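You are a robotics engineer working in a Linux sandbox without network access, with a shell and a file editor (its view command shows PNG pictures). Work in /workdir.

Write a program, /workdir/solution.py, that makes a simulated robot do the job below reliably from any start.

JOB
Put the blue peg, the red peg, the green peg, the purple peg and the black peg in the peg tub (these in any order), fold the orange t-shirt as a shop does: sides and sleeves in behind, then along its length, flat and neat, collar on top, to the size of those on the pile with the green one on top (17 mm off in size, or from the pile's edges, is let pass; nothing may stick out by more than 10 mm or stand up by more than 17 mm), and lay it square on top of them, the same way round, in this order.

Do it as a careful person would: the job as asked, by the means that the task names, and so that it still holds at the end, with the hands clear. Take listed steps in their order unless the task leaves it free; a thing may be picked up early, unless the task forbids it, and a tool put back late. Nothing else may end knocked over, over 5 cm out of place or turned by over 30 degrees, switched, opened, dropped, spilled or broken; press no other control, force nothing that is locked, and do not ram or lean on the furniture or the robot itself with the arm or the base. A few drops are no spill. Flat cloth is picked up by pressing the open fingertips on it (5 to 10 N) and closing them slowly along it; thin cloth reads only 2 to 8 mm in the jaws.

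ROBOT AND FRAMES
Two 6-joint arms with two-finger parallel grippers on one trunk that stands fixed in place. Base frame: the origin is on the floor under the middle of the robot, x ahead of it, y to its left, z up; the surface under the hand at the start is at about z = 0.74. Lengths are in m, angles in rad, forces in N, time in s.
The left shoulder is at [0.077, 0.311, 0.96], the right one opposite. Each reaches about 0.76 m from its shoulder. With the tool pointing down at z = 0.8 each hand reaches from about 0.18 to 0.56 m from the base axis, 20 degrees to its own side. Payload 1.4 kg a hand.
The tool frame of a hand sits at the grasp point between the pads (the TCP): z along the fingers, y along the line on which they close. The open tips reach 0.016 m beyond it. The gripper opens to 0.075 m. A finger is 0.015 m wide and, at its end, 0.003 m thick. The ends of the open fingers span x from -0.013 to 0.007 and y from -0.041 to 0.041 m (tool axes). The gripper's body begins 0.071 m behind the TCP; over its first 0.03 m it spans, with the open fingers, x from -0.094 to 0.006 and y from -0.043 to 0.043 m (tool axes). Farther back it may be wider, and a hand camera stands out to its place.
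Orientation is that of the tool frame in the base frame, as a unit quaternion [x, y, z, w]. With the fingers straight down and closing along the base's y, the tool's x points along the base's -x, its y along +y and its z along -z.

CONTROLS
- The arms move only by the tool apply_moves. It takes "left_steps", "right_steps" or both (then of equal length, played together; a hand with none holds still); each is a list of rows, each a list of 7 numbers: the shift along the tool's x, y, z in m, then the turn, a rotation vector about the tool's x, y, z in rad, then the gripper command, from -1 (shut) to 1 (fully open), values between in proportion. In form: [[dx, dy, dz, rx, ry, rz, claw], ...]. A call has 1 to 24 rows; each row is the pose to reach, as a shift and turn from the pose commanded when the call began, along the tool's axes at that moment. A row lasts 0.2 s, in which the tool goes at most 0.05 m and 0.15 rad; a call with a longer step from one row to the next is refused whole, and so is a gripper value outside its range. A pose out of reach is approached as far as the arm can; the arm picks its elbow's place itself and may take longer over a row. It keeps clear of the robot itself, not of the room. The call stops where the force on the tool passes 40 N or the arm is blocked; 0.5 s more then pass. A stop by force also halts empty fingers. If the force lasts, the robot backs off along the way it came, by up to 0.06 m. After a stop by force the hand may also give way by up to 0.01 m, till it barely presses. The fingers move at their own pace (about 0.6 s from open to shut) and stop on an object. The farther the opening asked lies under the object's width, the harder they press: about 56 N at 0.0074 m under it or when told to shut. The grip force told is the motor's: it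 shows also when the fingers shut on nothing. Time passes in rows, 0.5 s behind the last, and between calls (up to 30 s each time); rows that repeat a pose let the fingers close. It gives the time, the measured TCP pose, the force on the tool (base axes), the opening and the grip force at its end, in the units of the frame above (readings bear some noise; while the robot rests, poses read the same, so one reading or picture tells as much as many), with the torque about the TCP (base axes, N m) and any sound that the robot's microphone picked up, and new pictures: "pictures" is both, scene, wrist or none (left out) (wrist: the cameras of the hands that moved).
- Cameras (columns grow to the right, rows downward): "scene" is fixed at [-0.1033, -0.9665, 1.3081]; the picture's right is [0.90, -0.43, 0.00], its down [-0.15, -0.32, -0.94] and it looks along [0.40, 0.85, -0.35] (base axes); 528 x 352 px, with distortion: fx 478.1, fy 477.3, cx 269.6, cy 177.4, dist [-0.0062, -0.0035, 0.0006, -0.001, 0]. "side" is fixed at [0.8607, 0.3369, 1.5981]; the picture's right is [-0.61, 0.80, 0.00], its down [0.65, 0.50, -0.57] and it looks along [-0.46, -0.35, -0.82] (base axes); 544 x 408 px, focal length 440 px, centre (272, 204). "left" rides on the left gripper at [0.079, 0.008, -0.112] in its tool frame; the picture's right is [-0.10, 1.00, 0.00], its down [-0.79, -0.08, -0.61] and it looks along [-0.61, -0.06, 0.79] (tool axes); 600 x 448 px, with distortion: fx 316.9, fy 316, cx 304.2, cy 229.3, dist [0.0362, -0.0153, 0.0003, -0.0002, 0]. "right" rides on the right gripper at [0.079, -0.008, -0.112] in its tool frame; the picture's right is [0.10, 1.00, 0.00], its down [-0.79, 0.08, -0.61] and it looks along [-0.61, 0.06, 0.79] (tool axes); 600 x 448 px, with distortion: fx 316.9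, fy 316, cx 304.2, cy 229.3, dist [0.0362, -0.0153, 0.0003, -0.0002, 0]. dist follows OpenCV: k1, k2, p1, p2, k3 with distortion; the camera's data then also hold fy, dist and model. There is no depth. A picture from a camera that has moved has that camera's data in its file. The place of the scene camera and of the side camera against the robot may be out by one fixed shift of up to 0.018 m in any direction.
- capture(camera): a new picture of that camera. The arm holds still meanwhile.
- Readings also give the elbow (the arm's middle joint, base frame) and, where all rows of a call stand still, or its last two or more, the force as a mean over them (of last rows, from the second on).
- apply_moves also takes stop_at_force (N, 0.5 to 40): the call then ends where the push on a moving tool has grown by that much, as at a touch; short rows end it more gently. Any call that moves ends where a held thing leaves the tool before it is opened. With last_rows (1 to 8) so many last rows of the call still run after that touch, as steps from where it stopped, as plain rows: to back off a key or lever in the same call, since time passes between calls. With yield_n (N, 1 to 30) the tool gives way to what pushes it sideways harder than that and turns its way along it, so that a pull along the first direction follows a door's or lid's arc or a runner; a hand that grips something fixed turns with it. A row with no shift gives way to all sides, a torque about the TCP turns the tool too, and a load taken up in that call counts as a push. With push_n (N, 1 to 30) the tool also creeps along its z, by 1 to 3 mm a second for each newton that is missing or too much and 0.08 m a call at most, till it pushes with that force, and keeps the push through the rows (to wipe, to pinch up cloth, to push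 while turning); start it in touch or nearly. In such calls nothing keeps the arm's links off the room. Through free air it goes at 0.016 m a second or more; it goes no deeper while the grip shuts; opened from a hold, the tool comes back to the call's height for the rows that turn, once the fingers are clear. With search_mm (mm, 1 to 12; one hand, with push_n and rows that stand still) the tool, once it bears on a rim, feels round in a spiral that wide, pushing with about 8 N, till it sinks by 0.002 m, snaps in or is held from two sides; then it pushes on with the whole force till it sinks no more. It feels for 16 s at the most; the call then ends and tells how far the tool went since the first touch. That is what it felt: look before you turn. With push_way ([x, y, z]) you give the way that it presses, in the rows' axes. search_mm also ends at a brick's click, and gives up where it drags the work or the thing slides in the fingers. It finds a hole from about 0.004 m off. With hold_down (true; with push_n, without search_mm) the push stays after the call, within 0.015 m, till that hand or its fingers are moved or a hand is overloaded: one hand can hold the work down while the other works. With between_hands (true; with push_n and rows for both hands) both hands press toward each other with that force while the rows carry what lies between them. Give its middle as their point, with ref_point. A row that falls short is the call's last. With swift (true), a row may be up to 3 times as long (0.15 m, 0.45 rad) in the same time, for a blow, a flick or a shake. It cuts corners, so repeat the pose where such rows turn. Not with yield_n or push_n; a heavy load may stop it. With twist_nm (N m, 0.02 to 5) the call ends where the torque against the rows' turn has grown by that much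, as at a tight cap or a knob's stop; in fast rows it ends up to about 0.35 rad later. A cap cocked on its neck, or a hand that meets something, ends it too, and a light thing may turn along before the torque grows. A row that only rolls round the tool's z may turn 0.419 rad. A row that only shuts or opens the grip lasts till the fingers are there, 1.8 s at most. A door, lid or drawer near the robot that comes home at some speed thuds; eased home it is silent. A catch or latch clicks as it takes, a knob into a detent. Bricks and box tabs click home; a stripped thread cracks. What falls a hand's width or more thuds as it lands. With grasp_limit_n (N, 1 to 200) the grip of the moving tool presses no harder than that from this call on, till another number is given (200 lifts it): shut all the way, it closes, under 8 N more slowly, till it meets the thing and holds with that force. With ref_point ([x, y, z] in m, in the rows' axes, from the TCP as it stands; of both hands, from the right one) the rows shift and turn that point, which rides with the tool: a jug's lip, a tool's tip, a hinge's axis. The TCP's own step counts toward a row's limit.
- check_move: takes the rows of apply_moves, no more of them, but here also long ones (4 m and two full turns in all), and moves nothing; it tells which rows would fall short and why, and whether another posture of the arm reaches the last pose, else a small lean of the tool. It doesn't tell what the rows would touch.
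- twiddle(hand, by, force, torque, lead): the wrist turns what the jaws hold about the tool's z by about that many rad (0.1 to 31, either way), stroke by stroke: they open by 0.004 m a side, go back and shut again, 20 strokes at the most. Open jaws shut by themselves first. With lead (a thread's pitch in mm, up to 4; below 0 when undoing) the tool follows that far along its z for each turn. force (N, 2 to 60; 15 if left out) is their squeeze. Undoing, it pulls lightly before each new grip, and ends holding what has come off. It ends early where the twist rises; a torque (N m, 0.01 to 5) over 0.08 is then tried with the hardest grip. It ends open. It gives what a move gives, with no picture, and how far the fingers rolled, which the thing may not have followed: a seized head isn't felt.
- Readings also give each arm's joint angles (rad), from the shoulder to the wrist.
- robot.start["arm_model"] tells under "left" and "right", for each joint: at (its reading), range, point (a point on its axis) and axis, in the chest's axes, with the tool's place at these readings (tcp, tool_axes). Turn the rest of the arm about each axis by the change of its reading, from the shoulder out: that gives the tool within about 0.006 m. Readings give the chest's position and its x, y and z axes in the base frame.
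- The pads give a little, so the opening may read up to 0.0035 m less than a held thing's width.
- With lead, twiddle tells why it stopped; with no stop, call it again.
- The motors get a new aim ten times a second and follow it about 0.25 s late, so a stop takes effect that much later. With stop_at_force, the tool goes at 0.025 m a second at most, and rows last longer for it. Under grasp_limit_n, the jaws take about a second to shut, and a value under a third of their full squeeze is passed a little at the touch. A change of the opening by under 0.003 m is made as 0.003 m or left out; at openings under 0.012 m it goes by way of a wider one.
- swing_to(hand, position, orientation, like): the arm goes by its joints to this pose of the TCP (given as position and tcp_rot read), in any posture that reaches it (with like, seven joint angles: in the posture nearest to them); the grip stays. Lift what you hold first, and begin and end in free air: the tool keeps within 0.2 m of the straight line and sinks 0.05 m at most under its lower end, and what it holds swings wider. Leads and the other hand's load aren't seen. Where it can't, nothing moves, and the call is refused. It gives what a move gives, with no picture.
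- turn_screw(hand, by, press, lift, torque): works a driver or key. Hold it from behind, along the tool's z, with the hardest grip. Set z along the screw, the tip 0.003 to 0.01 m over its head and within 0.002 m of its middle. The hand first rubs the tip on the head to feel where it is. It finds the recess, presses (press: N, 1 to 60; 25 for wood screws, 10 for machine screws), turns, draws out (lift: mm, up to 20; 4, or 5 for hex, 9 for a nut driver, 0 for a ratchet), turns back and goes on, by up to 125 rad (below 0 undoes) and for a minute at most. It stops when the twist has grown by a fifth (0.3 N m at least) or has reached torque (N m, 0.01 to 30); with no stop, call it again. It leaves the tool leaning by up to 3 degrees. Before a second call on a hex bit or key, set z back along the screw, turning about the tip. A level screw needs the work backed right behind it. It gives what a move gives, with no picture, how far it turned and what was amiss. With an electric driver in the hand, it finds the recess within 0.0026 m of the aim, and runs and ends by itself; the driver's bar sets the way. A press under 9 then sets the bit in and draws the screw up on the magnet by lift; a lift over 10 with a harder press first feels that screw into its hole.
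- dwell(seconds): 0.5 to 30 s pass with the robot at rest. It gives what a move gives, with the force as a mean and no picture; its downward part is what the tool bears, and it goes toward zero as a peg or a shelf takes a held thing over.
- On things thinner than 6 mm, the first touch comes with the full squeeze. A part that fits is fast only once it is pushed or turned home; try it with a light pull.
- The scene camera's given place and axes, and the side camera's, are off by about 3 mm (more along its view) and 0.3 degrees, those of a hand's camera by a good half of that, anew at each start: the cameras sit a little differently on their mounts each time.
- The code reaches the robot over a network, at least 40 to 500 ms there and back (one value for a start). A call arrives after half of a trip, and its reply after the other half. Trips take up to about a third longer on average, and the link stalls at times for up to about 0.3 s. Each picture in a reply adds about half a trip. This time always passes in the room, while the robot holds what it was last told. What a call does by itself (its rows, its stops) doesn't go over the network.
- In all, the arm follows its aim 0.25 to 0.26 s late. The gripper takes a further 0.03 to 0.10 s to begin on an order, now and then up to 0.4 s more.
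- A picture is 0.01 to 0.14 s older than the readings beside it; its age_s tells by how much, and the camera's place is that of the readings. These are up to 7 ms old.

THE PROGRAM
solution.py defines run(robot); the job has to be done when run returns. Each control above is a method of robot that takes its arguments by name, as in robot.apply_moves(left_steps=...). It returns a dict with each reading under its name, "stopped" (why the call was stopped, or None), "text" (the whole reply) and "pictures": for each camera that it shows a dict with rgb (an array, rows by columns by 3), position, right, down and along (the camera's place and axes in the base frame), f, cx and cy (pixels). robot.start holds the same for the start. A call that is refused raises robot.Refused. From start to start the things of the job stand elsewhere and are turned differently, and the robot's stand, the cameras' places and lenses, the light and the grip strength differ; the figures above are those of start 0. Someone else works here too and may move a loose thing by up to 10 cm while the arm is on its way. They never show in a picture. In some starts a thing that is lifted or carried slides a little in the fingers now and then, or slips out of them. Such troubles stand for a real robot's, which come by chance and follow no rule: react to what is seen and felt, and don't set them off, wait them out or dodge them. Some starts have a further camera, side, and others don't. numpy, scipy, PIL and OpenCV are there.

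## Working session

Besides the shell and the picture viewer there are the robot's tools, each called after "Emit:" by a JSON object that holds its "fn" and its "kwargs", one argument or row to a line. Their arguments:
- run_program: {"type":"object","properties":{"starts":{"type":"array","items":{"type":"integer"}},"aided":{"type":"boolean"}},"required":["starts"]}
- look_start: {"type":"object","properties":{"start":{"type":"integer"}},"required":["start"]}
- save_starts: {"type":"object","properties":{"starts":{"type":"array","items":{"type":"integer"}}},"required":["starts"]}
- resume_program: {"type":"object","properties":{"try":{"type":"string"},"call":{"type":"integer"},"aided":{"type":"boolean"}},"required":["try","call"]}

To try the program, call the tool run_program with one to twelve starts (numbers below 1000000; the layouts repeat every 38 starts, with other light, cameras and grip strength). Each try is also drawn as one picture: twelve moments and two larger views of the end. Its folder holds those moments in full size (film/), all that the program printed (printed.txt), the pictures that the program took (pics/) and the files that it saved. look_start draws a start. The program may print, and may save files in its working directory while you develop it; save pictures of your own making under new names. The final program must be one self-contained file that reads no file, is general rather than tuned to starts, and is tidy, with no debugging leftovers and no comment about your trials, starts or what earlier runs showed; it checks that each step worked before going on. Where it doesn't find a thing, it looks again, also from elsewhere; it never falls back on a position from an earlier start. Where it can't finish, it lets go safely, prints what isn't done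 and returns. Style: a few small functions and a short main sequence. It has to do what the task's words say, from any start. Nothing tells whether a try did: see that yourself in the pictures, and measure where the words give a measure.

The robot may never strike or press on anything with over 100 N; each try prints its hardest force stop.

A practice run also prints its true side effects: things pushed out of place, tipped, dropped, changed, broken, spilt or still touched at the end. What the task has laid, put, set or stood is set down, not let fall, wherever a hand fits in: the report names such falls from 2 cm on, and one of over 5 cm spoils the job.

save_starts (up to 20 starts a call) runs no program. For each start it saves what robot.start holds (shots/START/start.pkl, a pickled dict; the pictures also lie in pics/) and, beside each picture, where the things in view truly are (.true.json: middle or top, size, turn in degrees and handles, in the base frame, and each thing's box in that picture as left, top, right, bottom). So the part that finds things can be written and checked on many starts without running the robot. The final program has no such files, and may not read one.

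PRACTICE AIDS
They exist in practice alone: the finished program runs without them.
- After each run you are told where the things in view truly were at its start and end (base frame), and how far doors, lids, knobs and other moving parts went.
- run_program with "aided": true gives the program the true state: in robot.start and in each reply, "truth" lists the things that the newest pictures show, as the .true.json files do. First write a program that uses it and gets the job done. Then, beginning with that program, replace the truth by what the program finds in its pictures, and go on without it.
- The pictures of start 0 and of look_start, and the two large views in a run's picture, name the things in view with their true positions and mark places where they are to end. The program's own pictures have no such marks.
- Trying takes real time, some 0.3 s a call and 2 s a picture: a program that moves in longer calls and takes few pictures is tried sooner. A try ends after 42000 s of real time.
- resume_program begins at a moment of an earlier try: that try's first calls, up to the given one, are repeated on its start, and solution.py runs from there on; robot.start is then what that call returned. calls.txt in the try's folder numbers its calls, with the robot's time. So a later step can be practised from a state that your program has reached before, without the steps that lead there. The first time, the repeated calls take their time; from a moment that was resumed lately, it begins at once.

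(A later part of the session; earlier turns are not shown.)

View /workdir/dev/a.png

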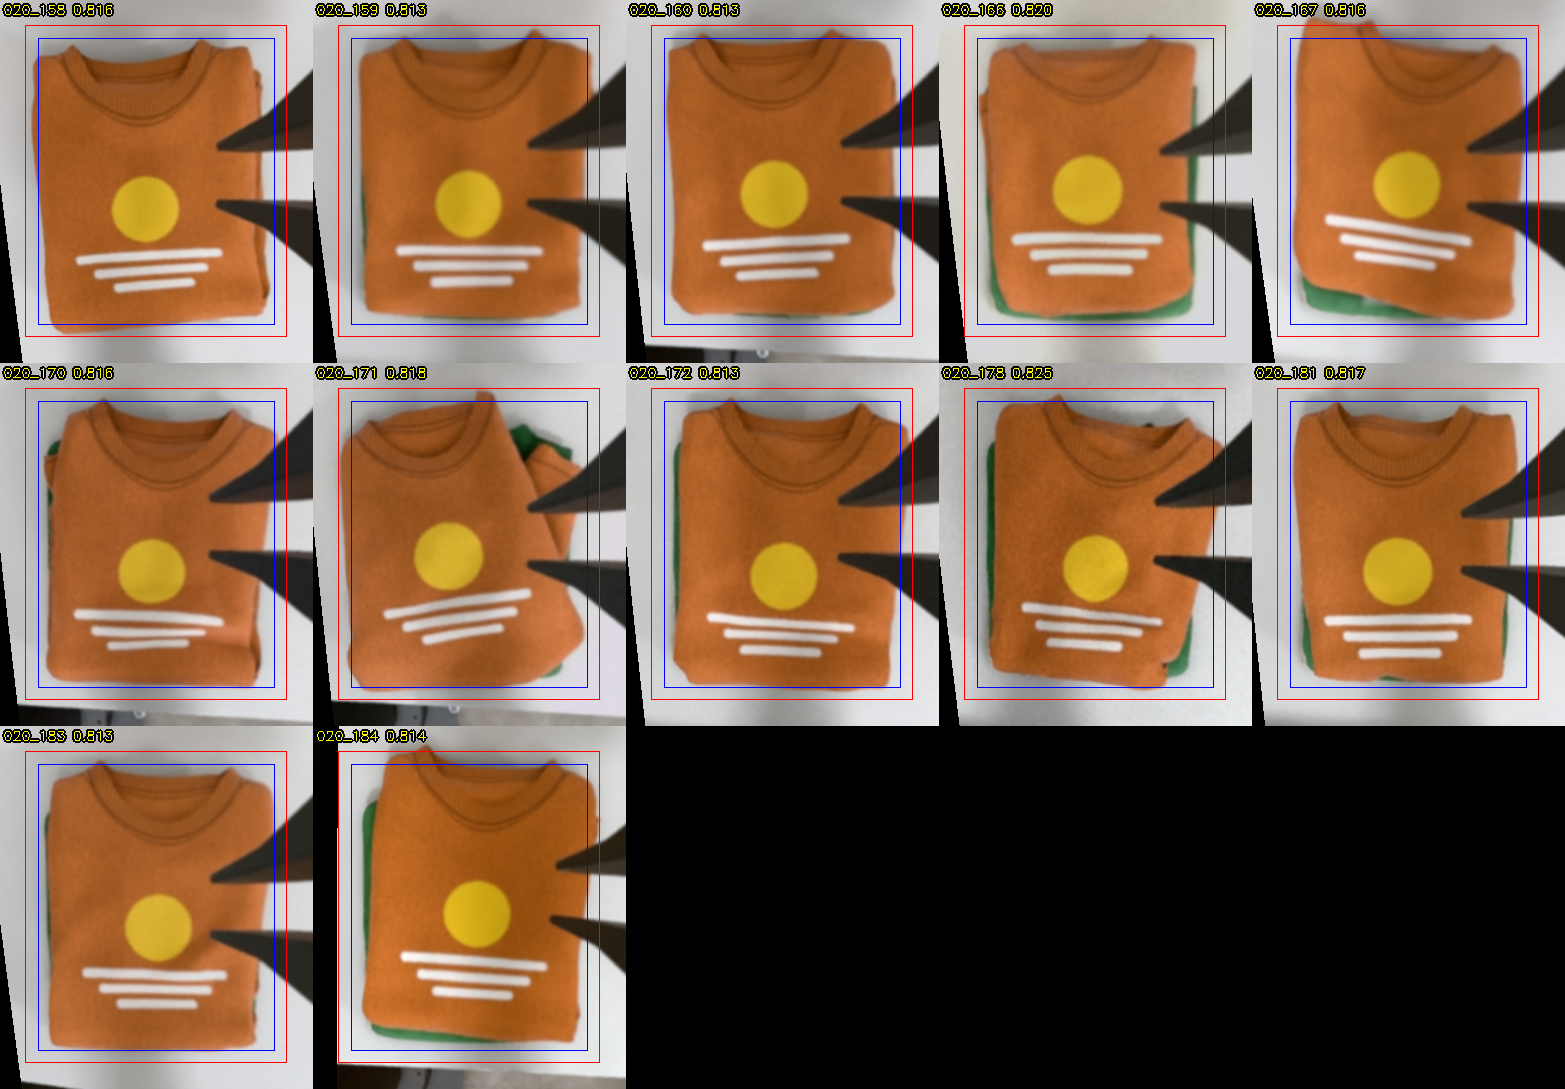

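```bash
cd /workdir; cat src/a_arm.py
```

```text
from contextlib import suppress
from functools import cached_property
from itertools import product, takewhile

import cv2
import numpy as np
from scipy.optimize import least_squares
from scipy.spatial import cKDTree
from scipy.spatial.transform import Rotation

rad = np.radians
UP = np.array([0.0, 0.0, 1.0])
TABLE = 0.74
TRAVEL = 0.85                                   # fingertips at this height clear everything on the table
OPEN = 0.075
TIP = np.array([-0.003, 0.0, 0.016])            # middle of the fingertips, from the TCP
EYE = np.array([0.082, 0.0, -0.128])            # hand camera, from the fingertips
WRIST = np.array([-0.041, 0.0, -0.1823])        # where the last two axes meet, from the fingertips
HAND = np.array([EYE, [0.045, 0, -0.14], WRIST, [0, 0.055, -0.1], [0, -0.055, -0.1], [-0.08, 0.04, -0.1], [-0.08, -0.04, -0.1]])
BULK = np.array([0.028, 0.015, 0.045, 0.018, 0.018, 0.018, 0.018])     # radii of balls round the hand's points
LINKS = 0.264, 0.2522, 0.0739                   # upper arm, forearm and wrist
CROOK = 0.2402                                  # the elbow's reading when the arm is straight
JOINTS = [0, 1, 3, 4, 5, 6]                     # the readings that belong to real joints
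DEAD_BAND = rad([0.3, 1.25, 1.05, 1.25, 0.75, 1.05])   # how far friction makes each joint trail
STIFFNESS = np.array([80.0, 80.0, 80.0, 10.0, 10.0, 10.0])


class Failed(Exception):
    """A step that cannot be finished."""


# ---------------------------------------------------------------- geometry

def rot(v):
    return cv2.Rodrigues(np.asarray(v, float))[0]


def rotvec(R):
    return Rotation.from_matrix(R).as_rotvec()


def heading(a):
    return np.array([np.cos(a), np.sin(a), 0.0])


def angle(v):
    return np.arctan2(v[1], v[0])


def wrap(a, period=2 * np.pi):
    return (a + period / 2) % period - period / 2


def at(p, z):
    return np.array([p[0], p[1], z])


def blend(R0, R1, share):
    return R0 @ rot(share * rotvec(R0.T @ R1))


def pointing(yaw, tilt=0.0, side=0.0, spin=0.0):
    """Fingers down, closing across the heading yaw. Tilt swings the tips along it, side to its left,
    and spin turns the hand to the left about its fingers."""
    return rot(yaw * UP) @ rot([side, 0, 0]) @ rot([0, -tilt, 0]) @ rot(spin * UP) @ np.diag([-1.0, 1.0, -1.0])


def placed(pose, points, z=TABLE):
    """Points given in the frame of a pose (x, y, yaw), in the base frame."""
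    points = np.asarray(points, float)
    return at(pose, z) + points[..., :1] * heading(pose[2]) + points[..., 1:2] * heading(pose[2] + np.pi / 2)


def local(pose, points):
    """Base points in the frame of a pose: along its heading, and to the left of it."""
    d = np.asarray(points)[..., :2] - np.asarray(pose[:2])
    return np.stack([d @ heading(pose[2])[:2], d @ heading(pose[2] + np.pi / 2)[:2]], -1)


def box_distance(points, pose, size, top):
    """How far points are from a box that stands on the table."""
    beyond = np.c_[np.abs(local(pose, points)) - np.asarray(size) / 2, points[:, 2] - top]
    return np.linalg.norm(np.maximum(beyond, 0), axis=1)


# ---------------------------------------------------------------- arms

class Arm:
    """Kinematics and planning of one arm. Poses are those of the fingertips; planned steps wait in a queue."""

    def __init__(self, start, name, obstacles):
        model, chest = start["arm_model"][name], np.array(start["chest position"])
        self.name, self.side, self.obstacles = name, 1 if name == "left" else -1, obstacles
        self.home = np.array(model["at"])[JOINTS]
        self.limits = np.array(model["range"])[JOINTS]
        self.limits[2] = 0.3, 2.9
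        self.points = np.array(model["point"])[JOINTS] + chest
        self.axes = np.array(model["axis"])[JOINTS]
        self.axes /= np.linalg.norm(self.axes, axis=1, keepdims=True)
        self.tcp = np.array(model["tcp"]) + chest
        self.frame = Rotation.from_matrix(np.array(model["tool_axes"]).T).as_matrix()
        self.errors, self.shift = np.zeros(15), np.zeros(3)
        self.usual = self.solve(at(self.points[0] + [0.36, 0, 0], TABLE), pointing(0))
        self.white = table_colour(start["pictures"][name]["rgb"])
        self.read(start)
        self.sync()
        self.gap = OPEN

    def read(self, reply):
        self.q = np.array(reply[self.name + "_joint angles"])[JOINTS]
        self.opening = reply[self.name + "_opening"]
        self.reading = (np.array(reply[self.name + "_position"]),
                        Rotation.from_quat(reply[self.name + "_tcp_rot"]).as_matrix())

    def sync(self):
        """Plans on from where the arm is."""
        self.command, self.aim, self.wanted = self.reading, self.q, self.q
        self.trail, self.bias, self.queue = np.zeros(6), np.zeros(6), []

    def correct(self, errors):
        """Takes joint offsets (6), the camera's mount (6) and the fingertips' error in the usual posture (3)."""
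        self.errors = errors
        self.shift = self.chain(self.usual)[0] - self.chain(self.usual + errors[:6])[0] + errors[12:]

    def chain(self, q):
        """Fingertip position and orientation as the robot reckons them, and how each joint raises the tips."""
        R, t, points, axes = np.eye(3), np.zeros(3), np.empty((6, 3)), np.empty((6, 3))
        for j in range(6):
            points[j], axes[j] = R @ self.points[j] + t, R @ self.axes[j]
            turn = rot(self.axes[j] * (q[j] - self.home[j]))
            t = t + R @ (self.points[j] - turn @ self.points[j])
            R = R @ turn
        tip = R @ (self.tcp + self.frame @ TIP) + t
        return tip, R @ self.frame, axes[:, 0] * (tip - points)[:, 1] - axes[:, 1] * (tip - points)[:, 0]

    def corrected(self, q):
        tip, R, _ = self.chain(q + self.errors[:6])
        return tip + self.shift, R

    def pose(self):
        return self.corrected(self.q)

    def goal(self):
        return self.corrected(self.aim)

    def bearing(self, p):
        return angle(np.asarray(p)[:2] - self.points[0, :2])

    def span(self, p):
        return np.linalg.norm(np.asarray(p)[:2] - self.points[0, :2])

    def solve(self, p, R, margin=0.03):
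        """Joint angles for a pose, or None if it is out of reach."""
        wrist, (upper, fore, last) = p - self.shift + R @ WRIST, LINKS
        waist = self.bearing(wrist)
        R = rot(-waist * UP) @ R
        pitch, sway = np.arctan2(R[0, 2], R[2, 2]) % (2 * np.pi), -np.arcsin(R[1, 2])
        out = self.span(wrist) - self.span(self.points[1]) - last * np.sin(pitch)
        up = wrist[2] - self.points[1, 2] - last * np.cos(pitch)
        elbow = np.arccos(np.clip((out ** 2 + up ** 2 - upper ** 2 - fore ** 2) / (2 * upper * fore), -1, 1))
        shoulder = np.arctan2(out, up) - np.arctan2(fore * np.sin(elbow), upper + fore * np.cos(elbow))
        roll = angle((rot([0, pitch, 0]) @ rot([sway, 0, 0])).T @ R[:, 0])
        waist, sway, roll = np.sign(self.axes[0, 2]) * np.array([waist, sway, roll])
        q = np.array([waist, shoulder, elbow + CROOK, pitch - shoulder - elbow - CROOK, sway + np.pi / 2, roll]) - self.errors[:6]
        inside = (q > self.limits[:, 0] + margin) & (q < self.limits[:, 1] - margin)
        return q if inside.all() and elbow > 4 * margin else None

    def clear(self, p, R):
        """Whether the hand's body and camera keep off the table, the trunk and the known things."""
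        balls = p + HAND @ R.T
        gaps = [box_distance(balls, *box) for box in self.obstacles.values()]
        return (np.min([balls[:, 2] - TABLE, *gaps], 0) > BULK).all()

    def reaches(self, p, R):
        return self.solve(p, R, margin=0.08) is not None and self.clear(p, R)

    def step(self, p, R, gap=None, press=0.0):
        """Plans one step; at either end of its reach the hand leans as it needs."""
        for lean in rad(sorted(range(30, -31, -2), key=abs)):
            q = self.solve(p, rot(lean * heading(self.bearing(p) - np.pi / 2)) @ R, margin=0.05)
            if q is not None:
                self.aim = q
                return self.stay(1, gap, press)
        raise Failed(f"the place {np.round(p, 2)} is out of the {self.name} arm's reach")

    def stay(self, count=1, gap=None, press=0.0):
        self.gap = self.gap if gap is None else gap
        self.queue += [(self.aim, self.gap, press)] * count
        return self

    def line(self, p, R=None, gap=None, press=0.0, pace=0.03):
        """Plans a straight line from the last planned pose."""
        p0, R0 = self.goal()
        turn = rotvec(R0.T @ (R0 if R is None else R))
        count = int(max(np.linalg.norm(p - p0) / pace, np.linalg.norm(turn) / 0.11) - 0.01) + 1
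        for s in np.arange(1, count + 1) / count:
            self.step(p0 + s * (p - p0), R0 @ rot(s * turn), gap, press)
        return self

    def swing(self, p, R, gap=None, pace=0.04):
        """Plans a way through joint space that neither sags nor comes near the trunk."""
        q0, q1, p0 = self.aim, self.solve(p, R), self.goal()[0]
        if q1 is None:
            return self.step(p, R)
        self.bias = np.zeros(6)
        count = int(max(np.linalg.norm(p - p0), np.abs(q1 - q0).max() * 0.3) / pace) + 1
        for s in np.arange(1, count) / count:
            self.aim = q0 + s * (q1 - q0)
            tip, frame = self.goal()
            tip[2] = max(tip[2], p0[2] + s * (p[2] - p0[2]))
            places = [tip + out * heading(self.bearing(tip)) for out in np.arange(0, 0.15, 0.005)]
            places = [c for c in places if self.clear(c, frame)][:1]
            if places and self.solve(places[0], frame) is not None:
                self.aim = self.solve(places[0], frame)
            self.stay(1, gap)
        return self.step(p, R, gap)

    def above(self, p, R):
        """A place over p at travelling height, drawn back or out as far as the arm needs."""
        places = [at(p, max(p[2], TRAVEL)) + out * heading(self.bearing(p)) for out in sorted(np.arange(-0.1, 0.1, 0.01), key=abs)]
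        return next((c for c in places if self.reaches(c, R)), p)

    def trim(self):
        """Changes the joints' lead so that those that came to rest off their aim go on to it, or back."""
        error, lead = self.aim - self.q, DEAD_BAND * self.trail + self.bias
        pull = self.aim + lead - self.q
        off = np.abs(error) > rad([0.1, 0.15, 0.15, 0.3, 0.3, 0.6])
        lead = np.where(off, np.where(error * pull > 0, lead + error, -0.6 * pull), lead)
        self.trail = np.where(off, np.sign(error), self.trail)
        self.bias = np.clip(lead - DEAD_BAND * self.trail, -rad(2), rad(2))
        return self.stay()

    def order(self, q, gap, press):
        """The TCP command for a step; it leads the joints by their friction and adds the wanted downward push."""
        self.trail = np.clip(self.trail + (q - self.wanted) / rad(0.25), -1, 1)
        self.wanted = q
        lead = DEAD_BAND * self.trail + self.bias - press * self.chain(q)[2] / STIFFNESS
        tip, R, _ = self.chain(np.clip(q + lead, self.limits[:, 0] + 0.005, self.limits[:, 1] - 0.005))
        return tip - R @ TIP, R, 2 * gap / OPEN - 1


class Rig:
    """Both arms and their cameras."""

    def __init__(self, robot):
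        self.robot, self.reply = robot, robot.start
        self.obstacles = {"trunk": ((0, 0, 0), (0.33, 1.02), 0.85), "shoulders": ((0, 0, 0), (0.24, 0.9), 1.05)}
        self.left, self.right = self.arms = [Arm(robot.start, name, self.obstacles) for name in ("left", "right")]

    def read(self, reply):
        self.reply = reply
        for arm in self.arms:
            arm.read(reply)
        return reply

    def rows(self, arms):
        """Empties the arms' queues into rows of commands, one for each arm, that are short enough to play."""
        rows = [[(*arm.command, None) for arm in arms]]
        for i in range(max(len(arm.queue) for arm in arms)):
            pairs = [(last, arm.order(*arm.queue[min(i, len(arm.queue) - 1)])) for arm, last in zip(arms, rows[-1])]
            count = 1 + int(max(max(np.linalg.norm(b[0] - a[0]) / 0.049, np.linalg.norm(rotvec(a[1].T @ b[1])) / 0.148)
                                for a, b in pairs))
            for s in np.arange(1, count + 1) / count:
                rows.append([(a[0] + s * (b[0] - a[0]), blend(a[1], b[1], s), b[2]) for a, b in pairs])
        for arm in arms:
            arm.queue = []
        return rows[1:]

    def play(self):
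        """Plays what is planned for both arms together; tells whether it ran to its end."""
        arms = [arm for arm in self.arms if arm.queue]
        rows = self.rows(arms) if arms else []
        while rows:
            part, rows, call = rows[:24], rows[24:], {}
            for k, arm in enumerate(arms):
                p0, R0 = arm.command
                call[arm.name + "_steps"] = [[*(R0.T @ (p - p0)).tolist(), *rotvec(R0.T @ R).tolist(), float(claw)]
                                             for p, R, claw in (row[k] for row in part)]
                arm.command = part[-1][k][:2]
            reply = self.read(self.robot.apply_moves(**call))
            astray = any(np.linalg.norm(arm.reading[0] - arm.command[0]) > 0.07 for arm in arms)
            if reply["stopped"] or "out of reach" in reply["text"] or astray:
                self.anchor(self.arms if reply["stopped"] else arms)
                return False
        return True

    def anchor(self, arms):
        """After a move that fell short, makes the pose that was reached the commanded one."""
        reply = self.reply
        for arm in arms:
            arm.sync()
        for arm in arms:
            with suppress(self.robot.Refused):
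                self.read(self.robot.swing_to(hand=arm.name, position=reply[arm.name + "_position"],
                                              orientation=reply[arm.name + "_tcp_rot"], like=reply[arm.name + "_joint angles"]))

    def settle(self, *arms, within=0.002):
        """Plays the plan and works off what friction has left of the way, with the hands in free air."""
        done = self.play()
        for _ in range(3):
            for arm in arms:
                if done and np.linalg.norm(arm.pose()[0] - arm.goal()[0]) > within:
                    arm.trim()
            done = done and self.play()
        return done

    def go(self, arm, p, R, gap=None):
        """Takes the hand to a pose by a way that clears the things on the table."""
        for _ in range(2):
            if arm.goal()[0][2] < TRAVEL - 0.01:
                arm.line(arm.above(*arm.goal()), pace=0.04)
            arm.swing(arm.above(p, R), R, gap)
            if p[2] < TRAVEL:
                arm.line(p)
            if not self.play() or np.abs(arm.q - arm.aim).max() < rad(4):
                return
            note(self, "ASTRAY", np.degrees(arm.q - arm.aim))
            self.anchor([arm])

    def park(self, arm):
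        place = np.array([0.28, 0.3 if arm is self.left else -0.42, 1.0])
        if np.linalg.norm(arm.goal()[0] - place) > 0.01:
            self.go(arm, place, pointing(0, rad(5)), OPEN)

    def look(self, arm):
        return Picture(self.robot.capture(camera=arm.name)["pictures"][arm.name], arm)

    def overlook(self, arm, target, height, yaw, gap=None):
        """A picture of a place from as straight above as the arm can, the picture's down about along yaw."""
        out = arm.bearing(target)
        ways = product(np.arange(-0.2, 0.5, 0.025), (0, 0.3, 0.6), height * np.array([1, 0.94, 0.88, 0.8]))
        for back, share, high in sorted(ways, key=lambda w: abs(w[0]) + 0.2 * w[1] - 2.5 * w[2]):
            R = rot(-np.arctan2(back, high) * heading(out + np.pi / 2)) @ pointing(yaw + share * wrap(out - yaw), rad(-22))
            p = at(target, TABLE + high) - back * heading(out) - R @ EYE
            if arm.reaches(p, R):
                self.go(arm, p, R, gap)
                break
        return self.look(arm)
```

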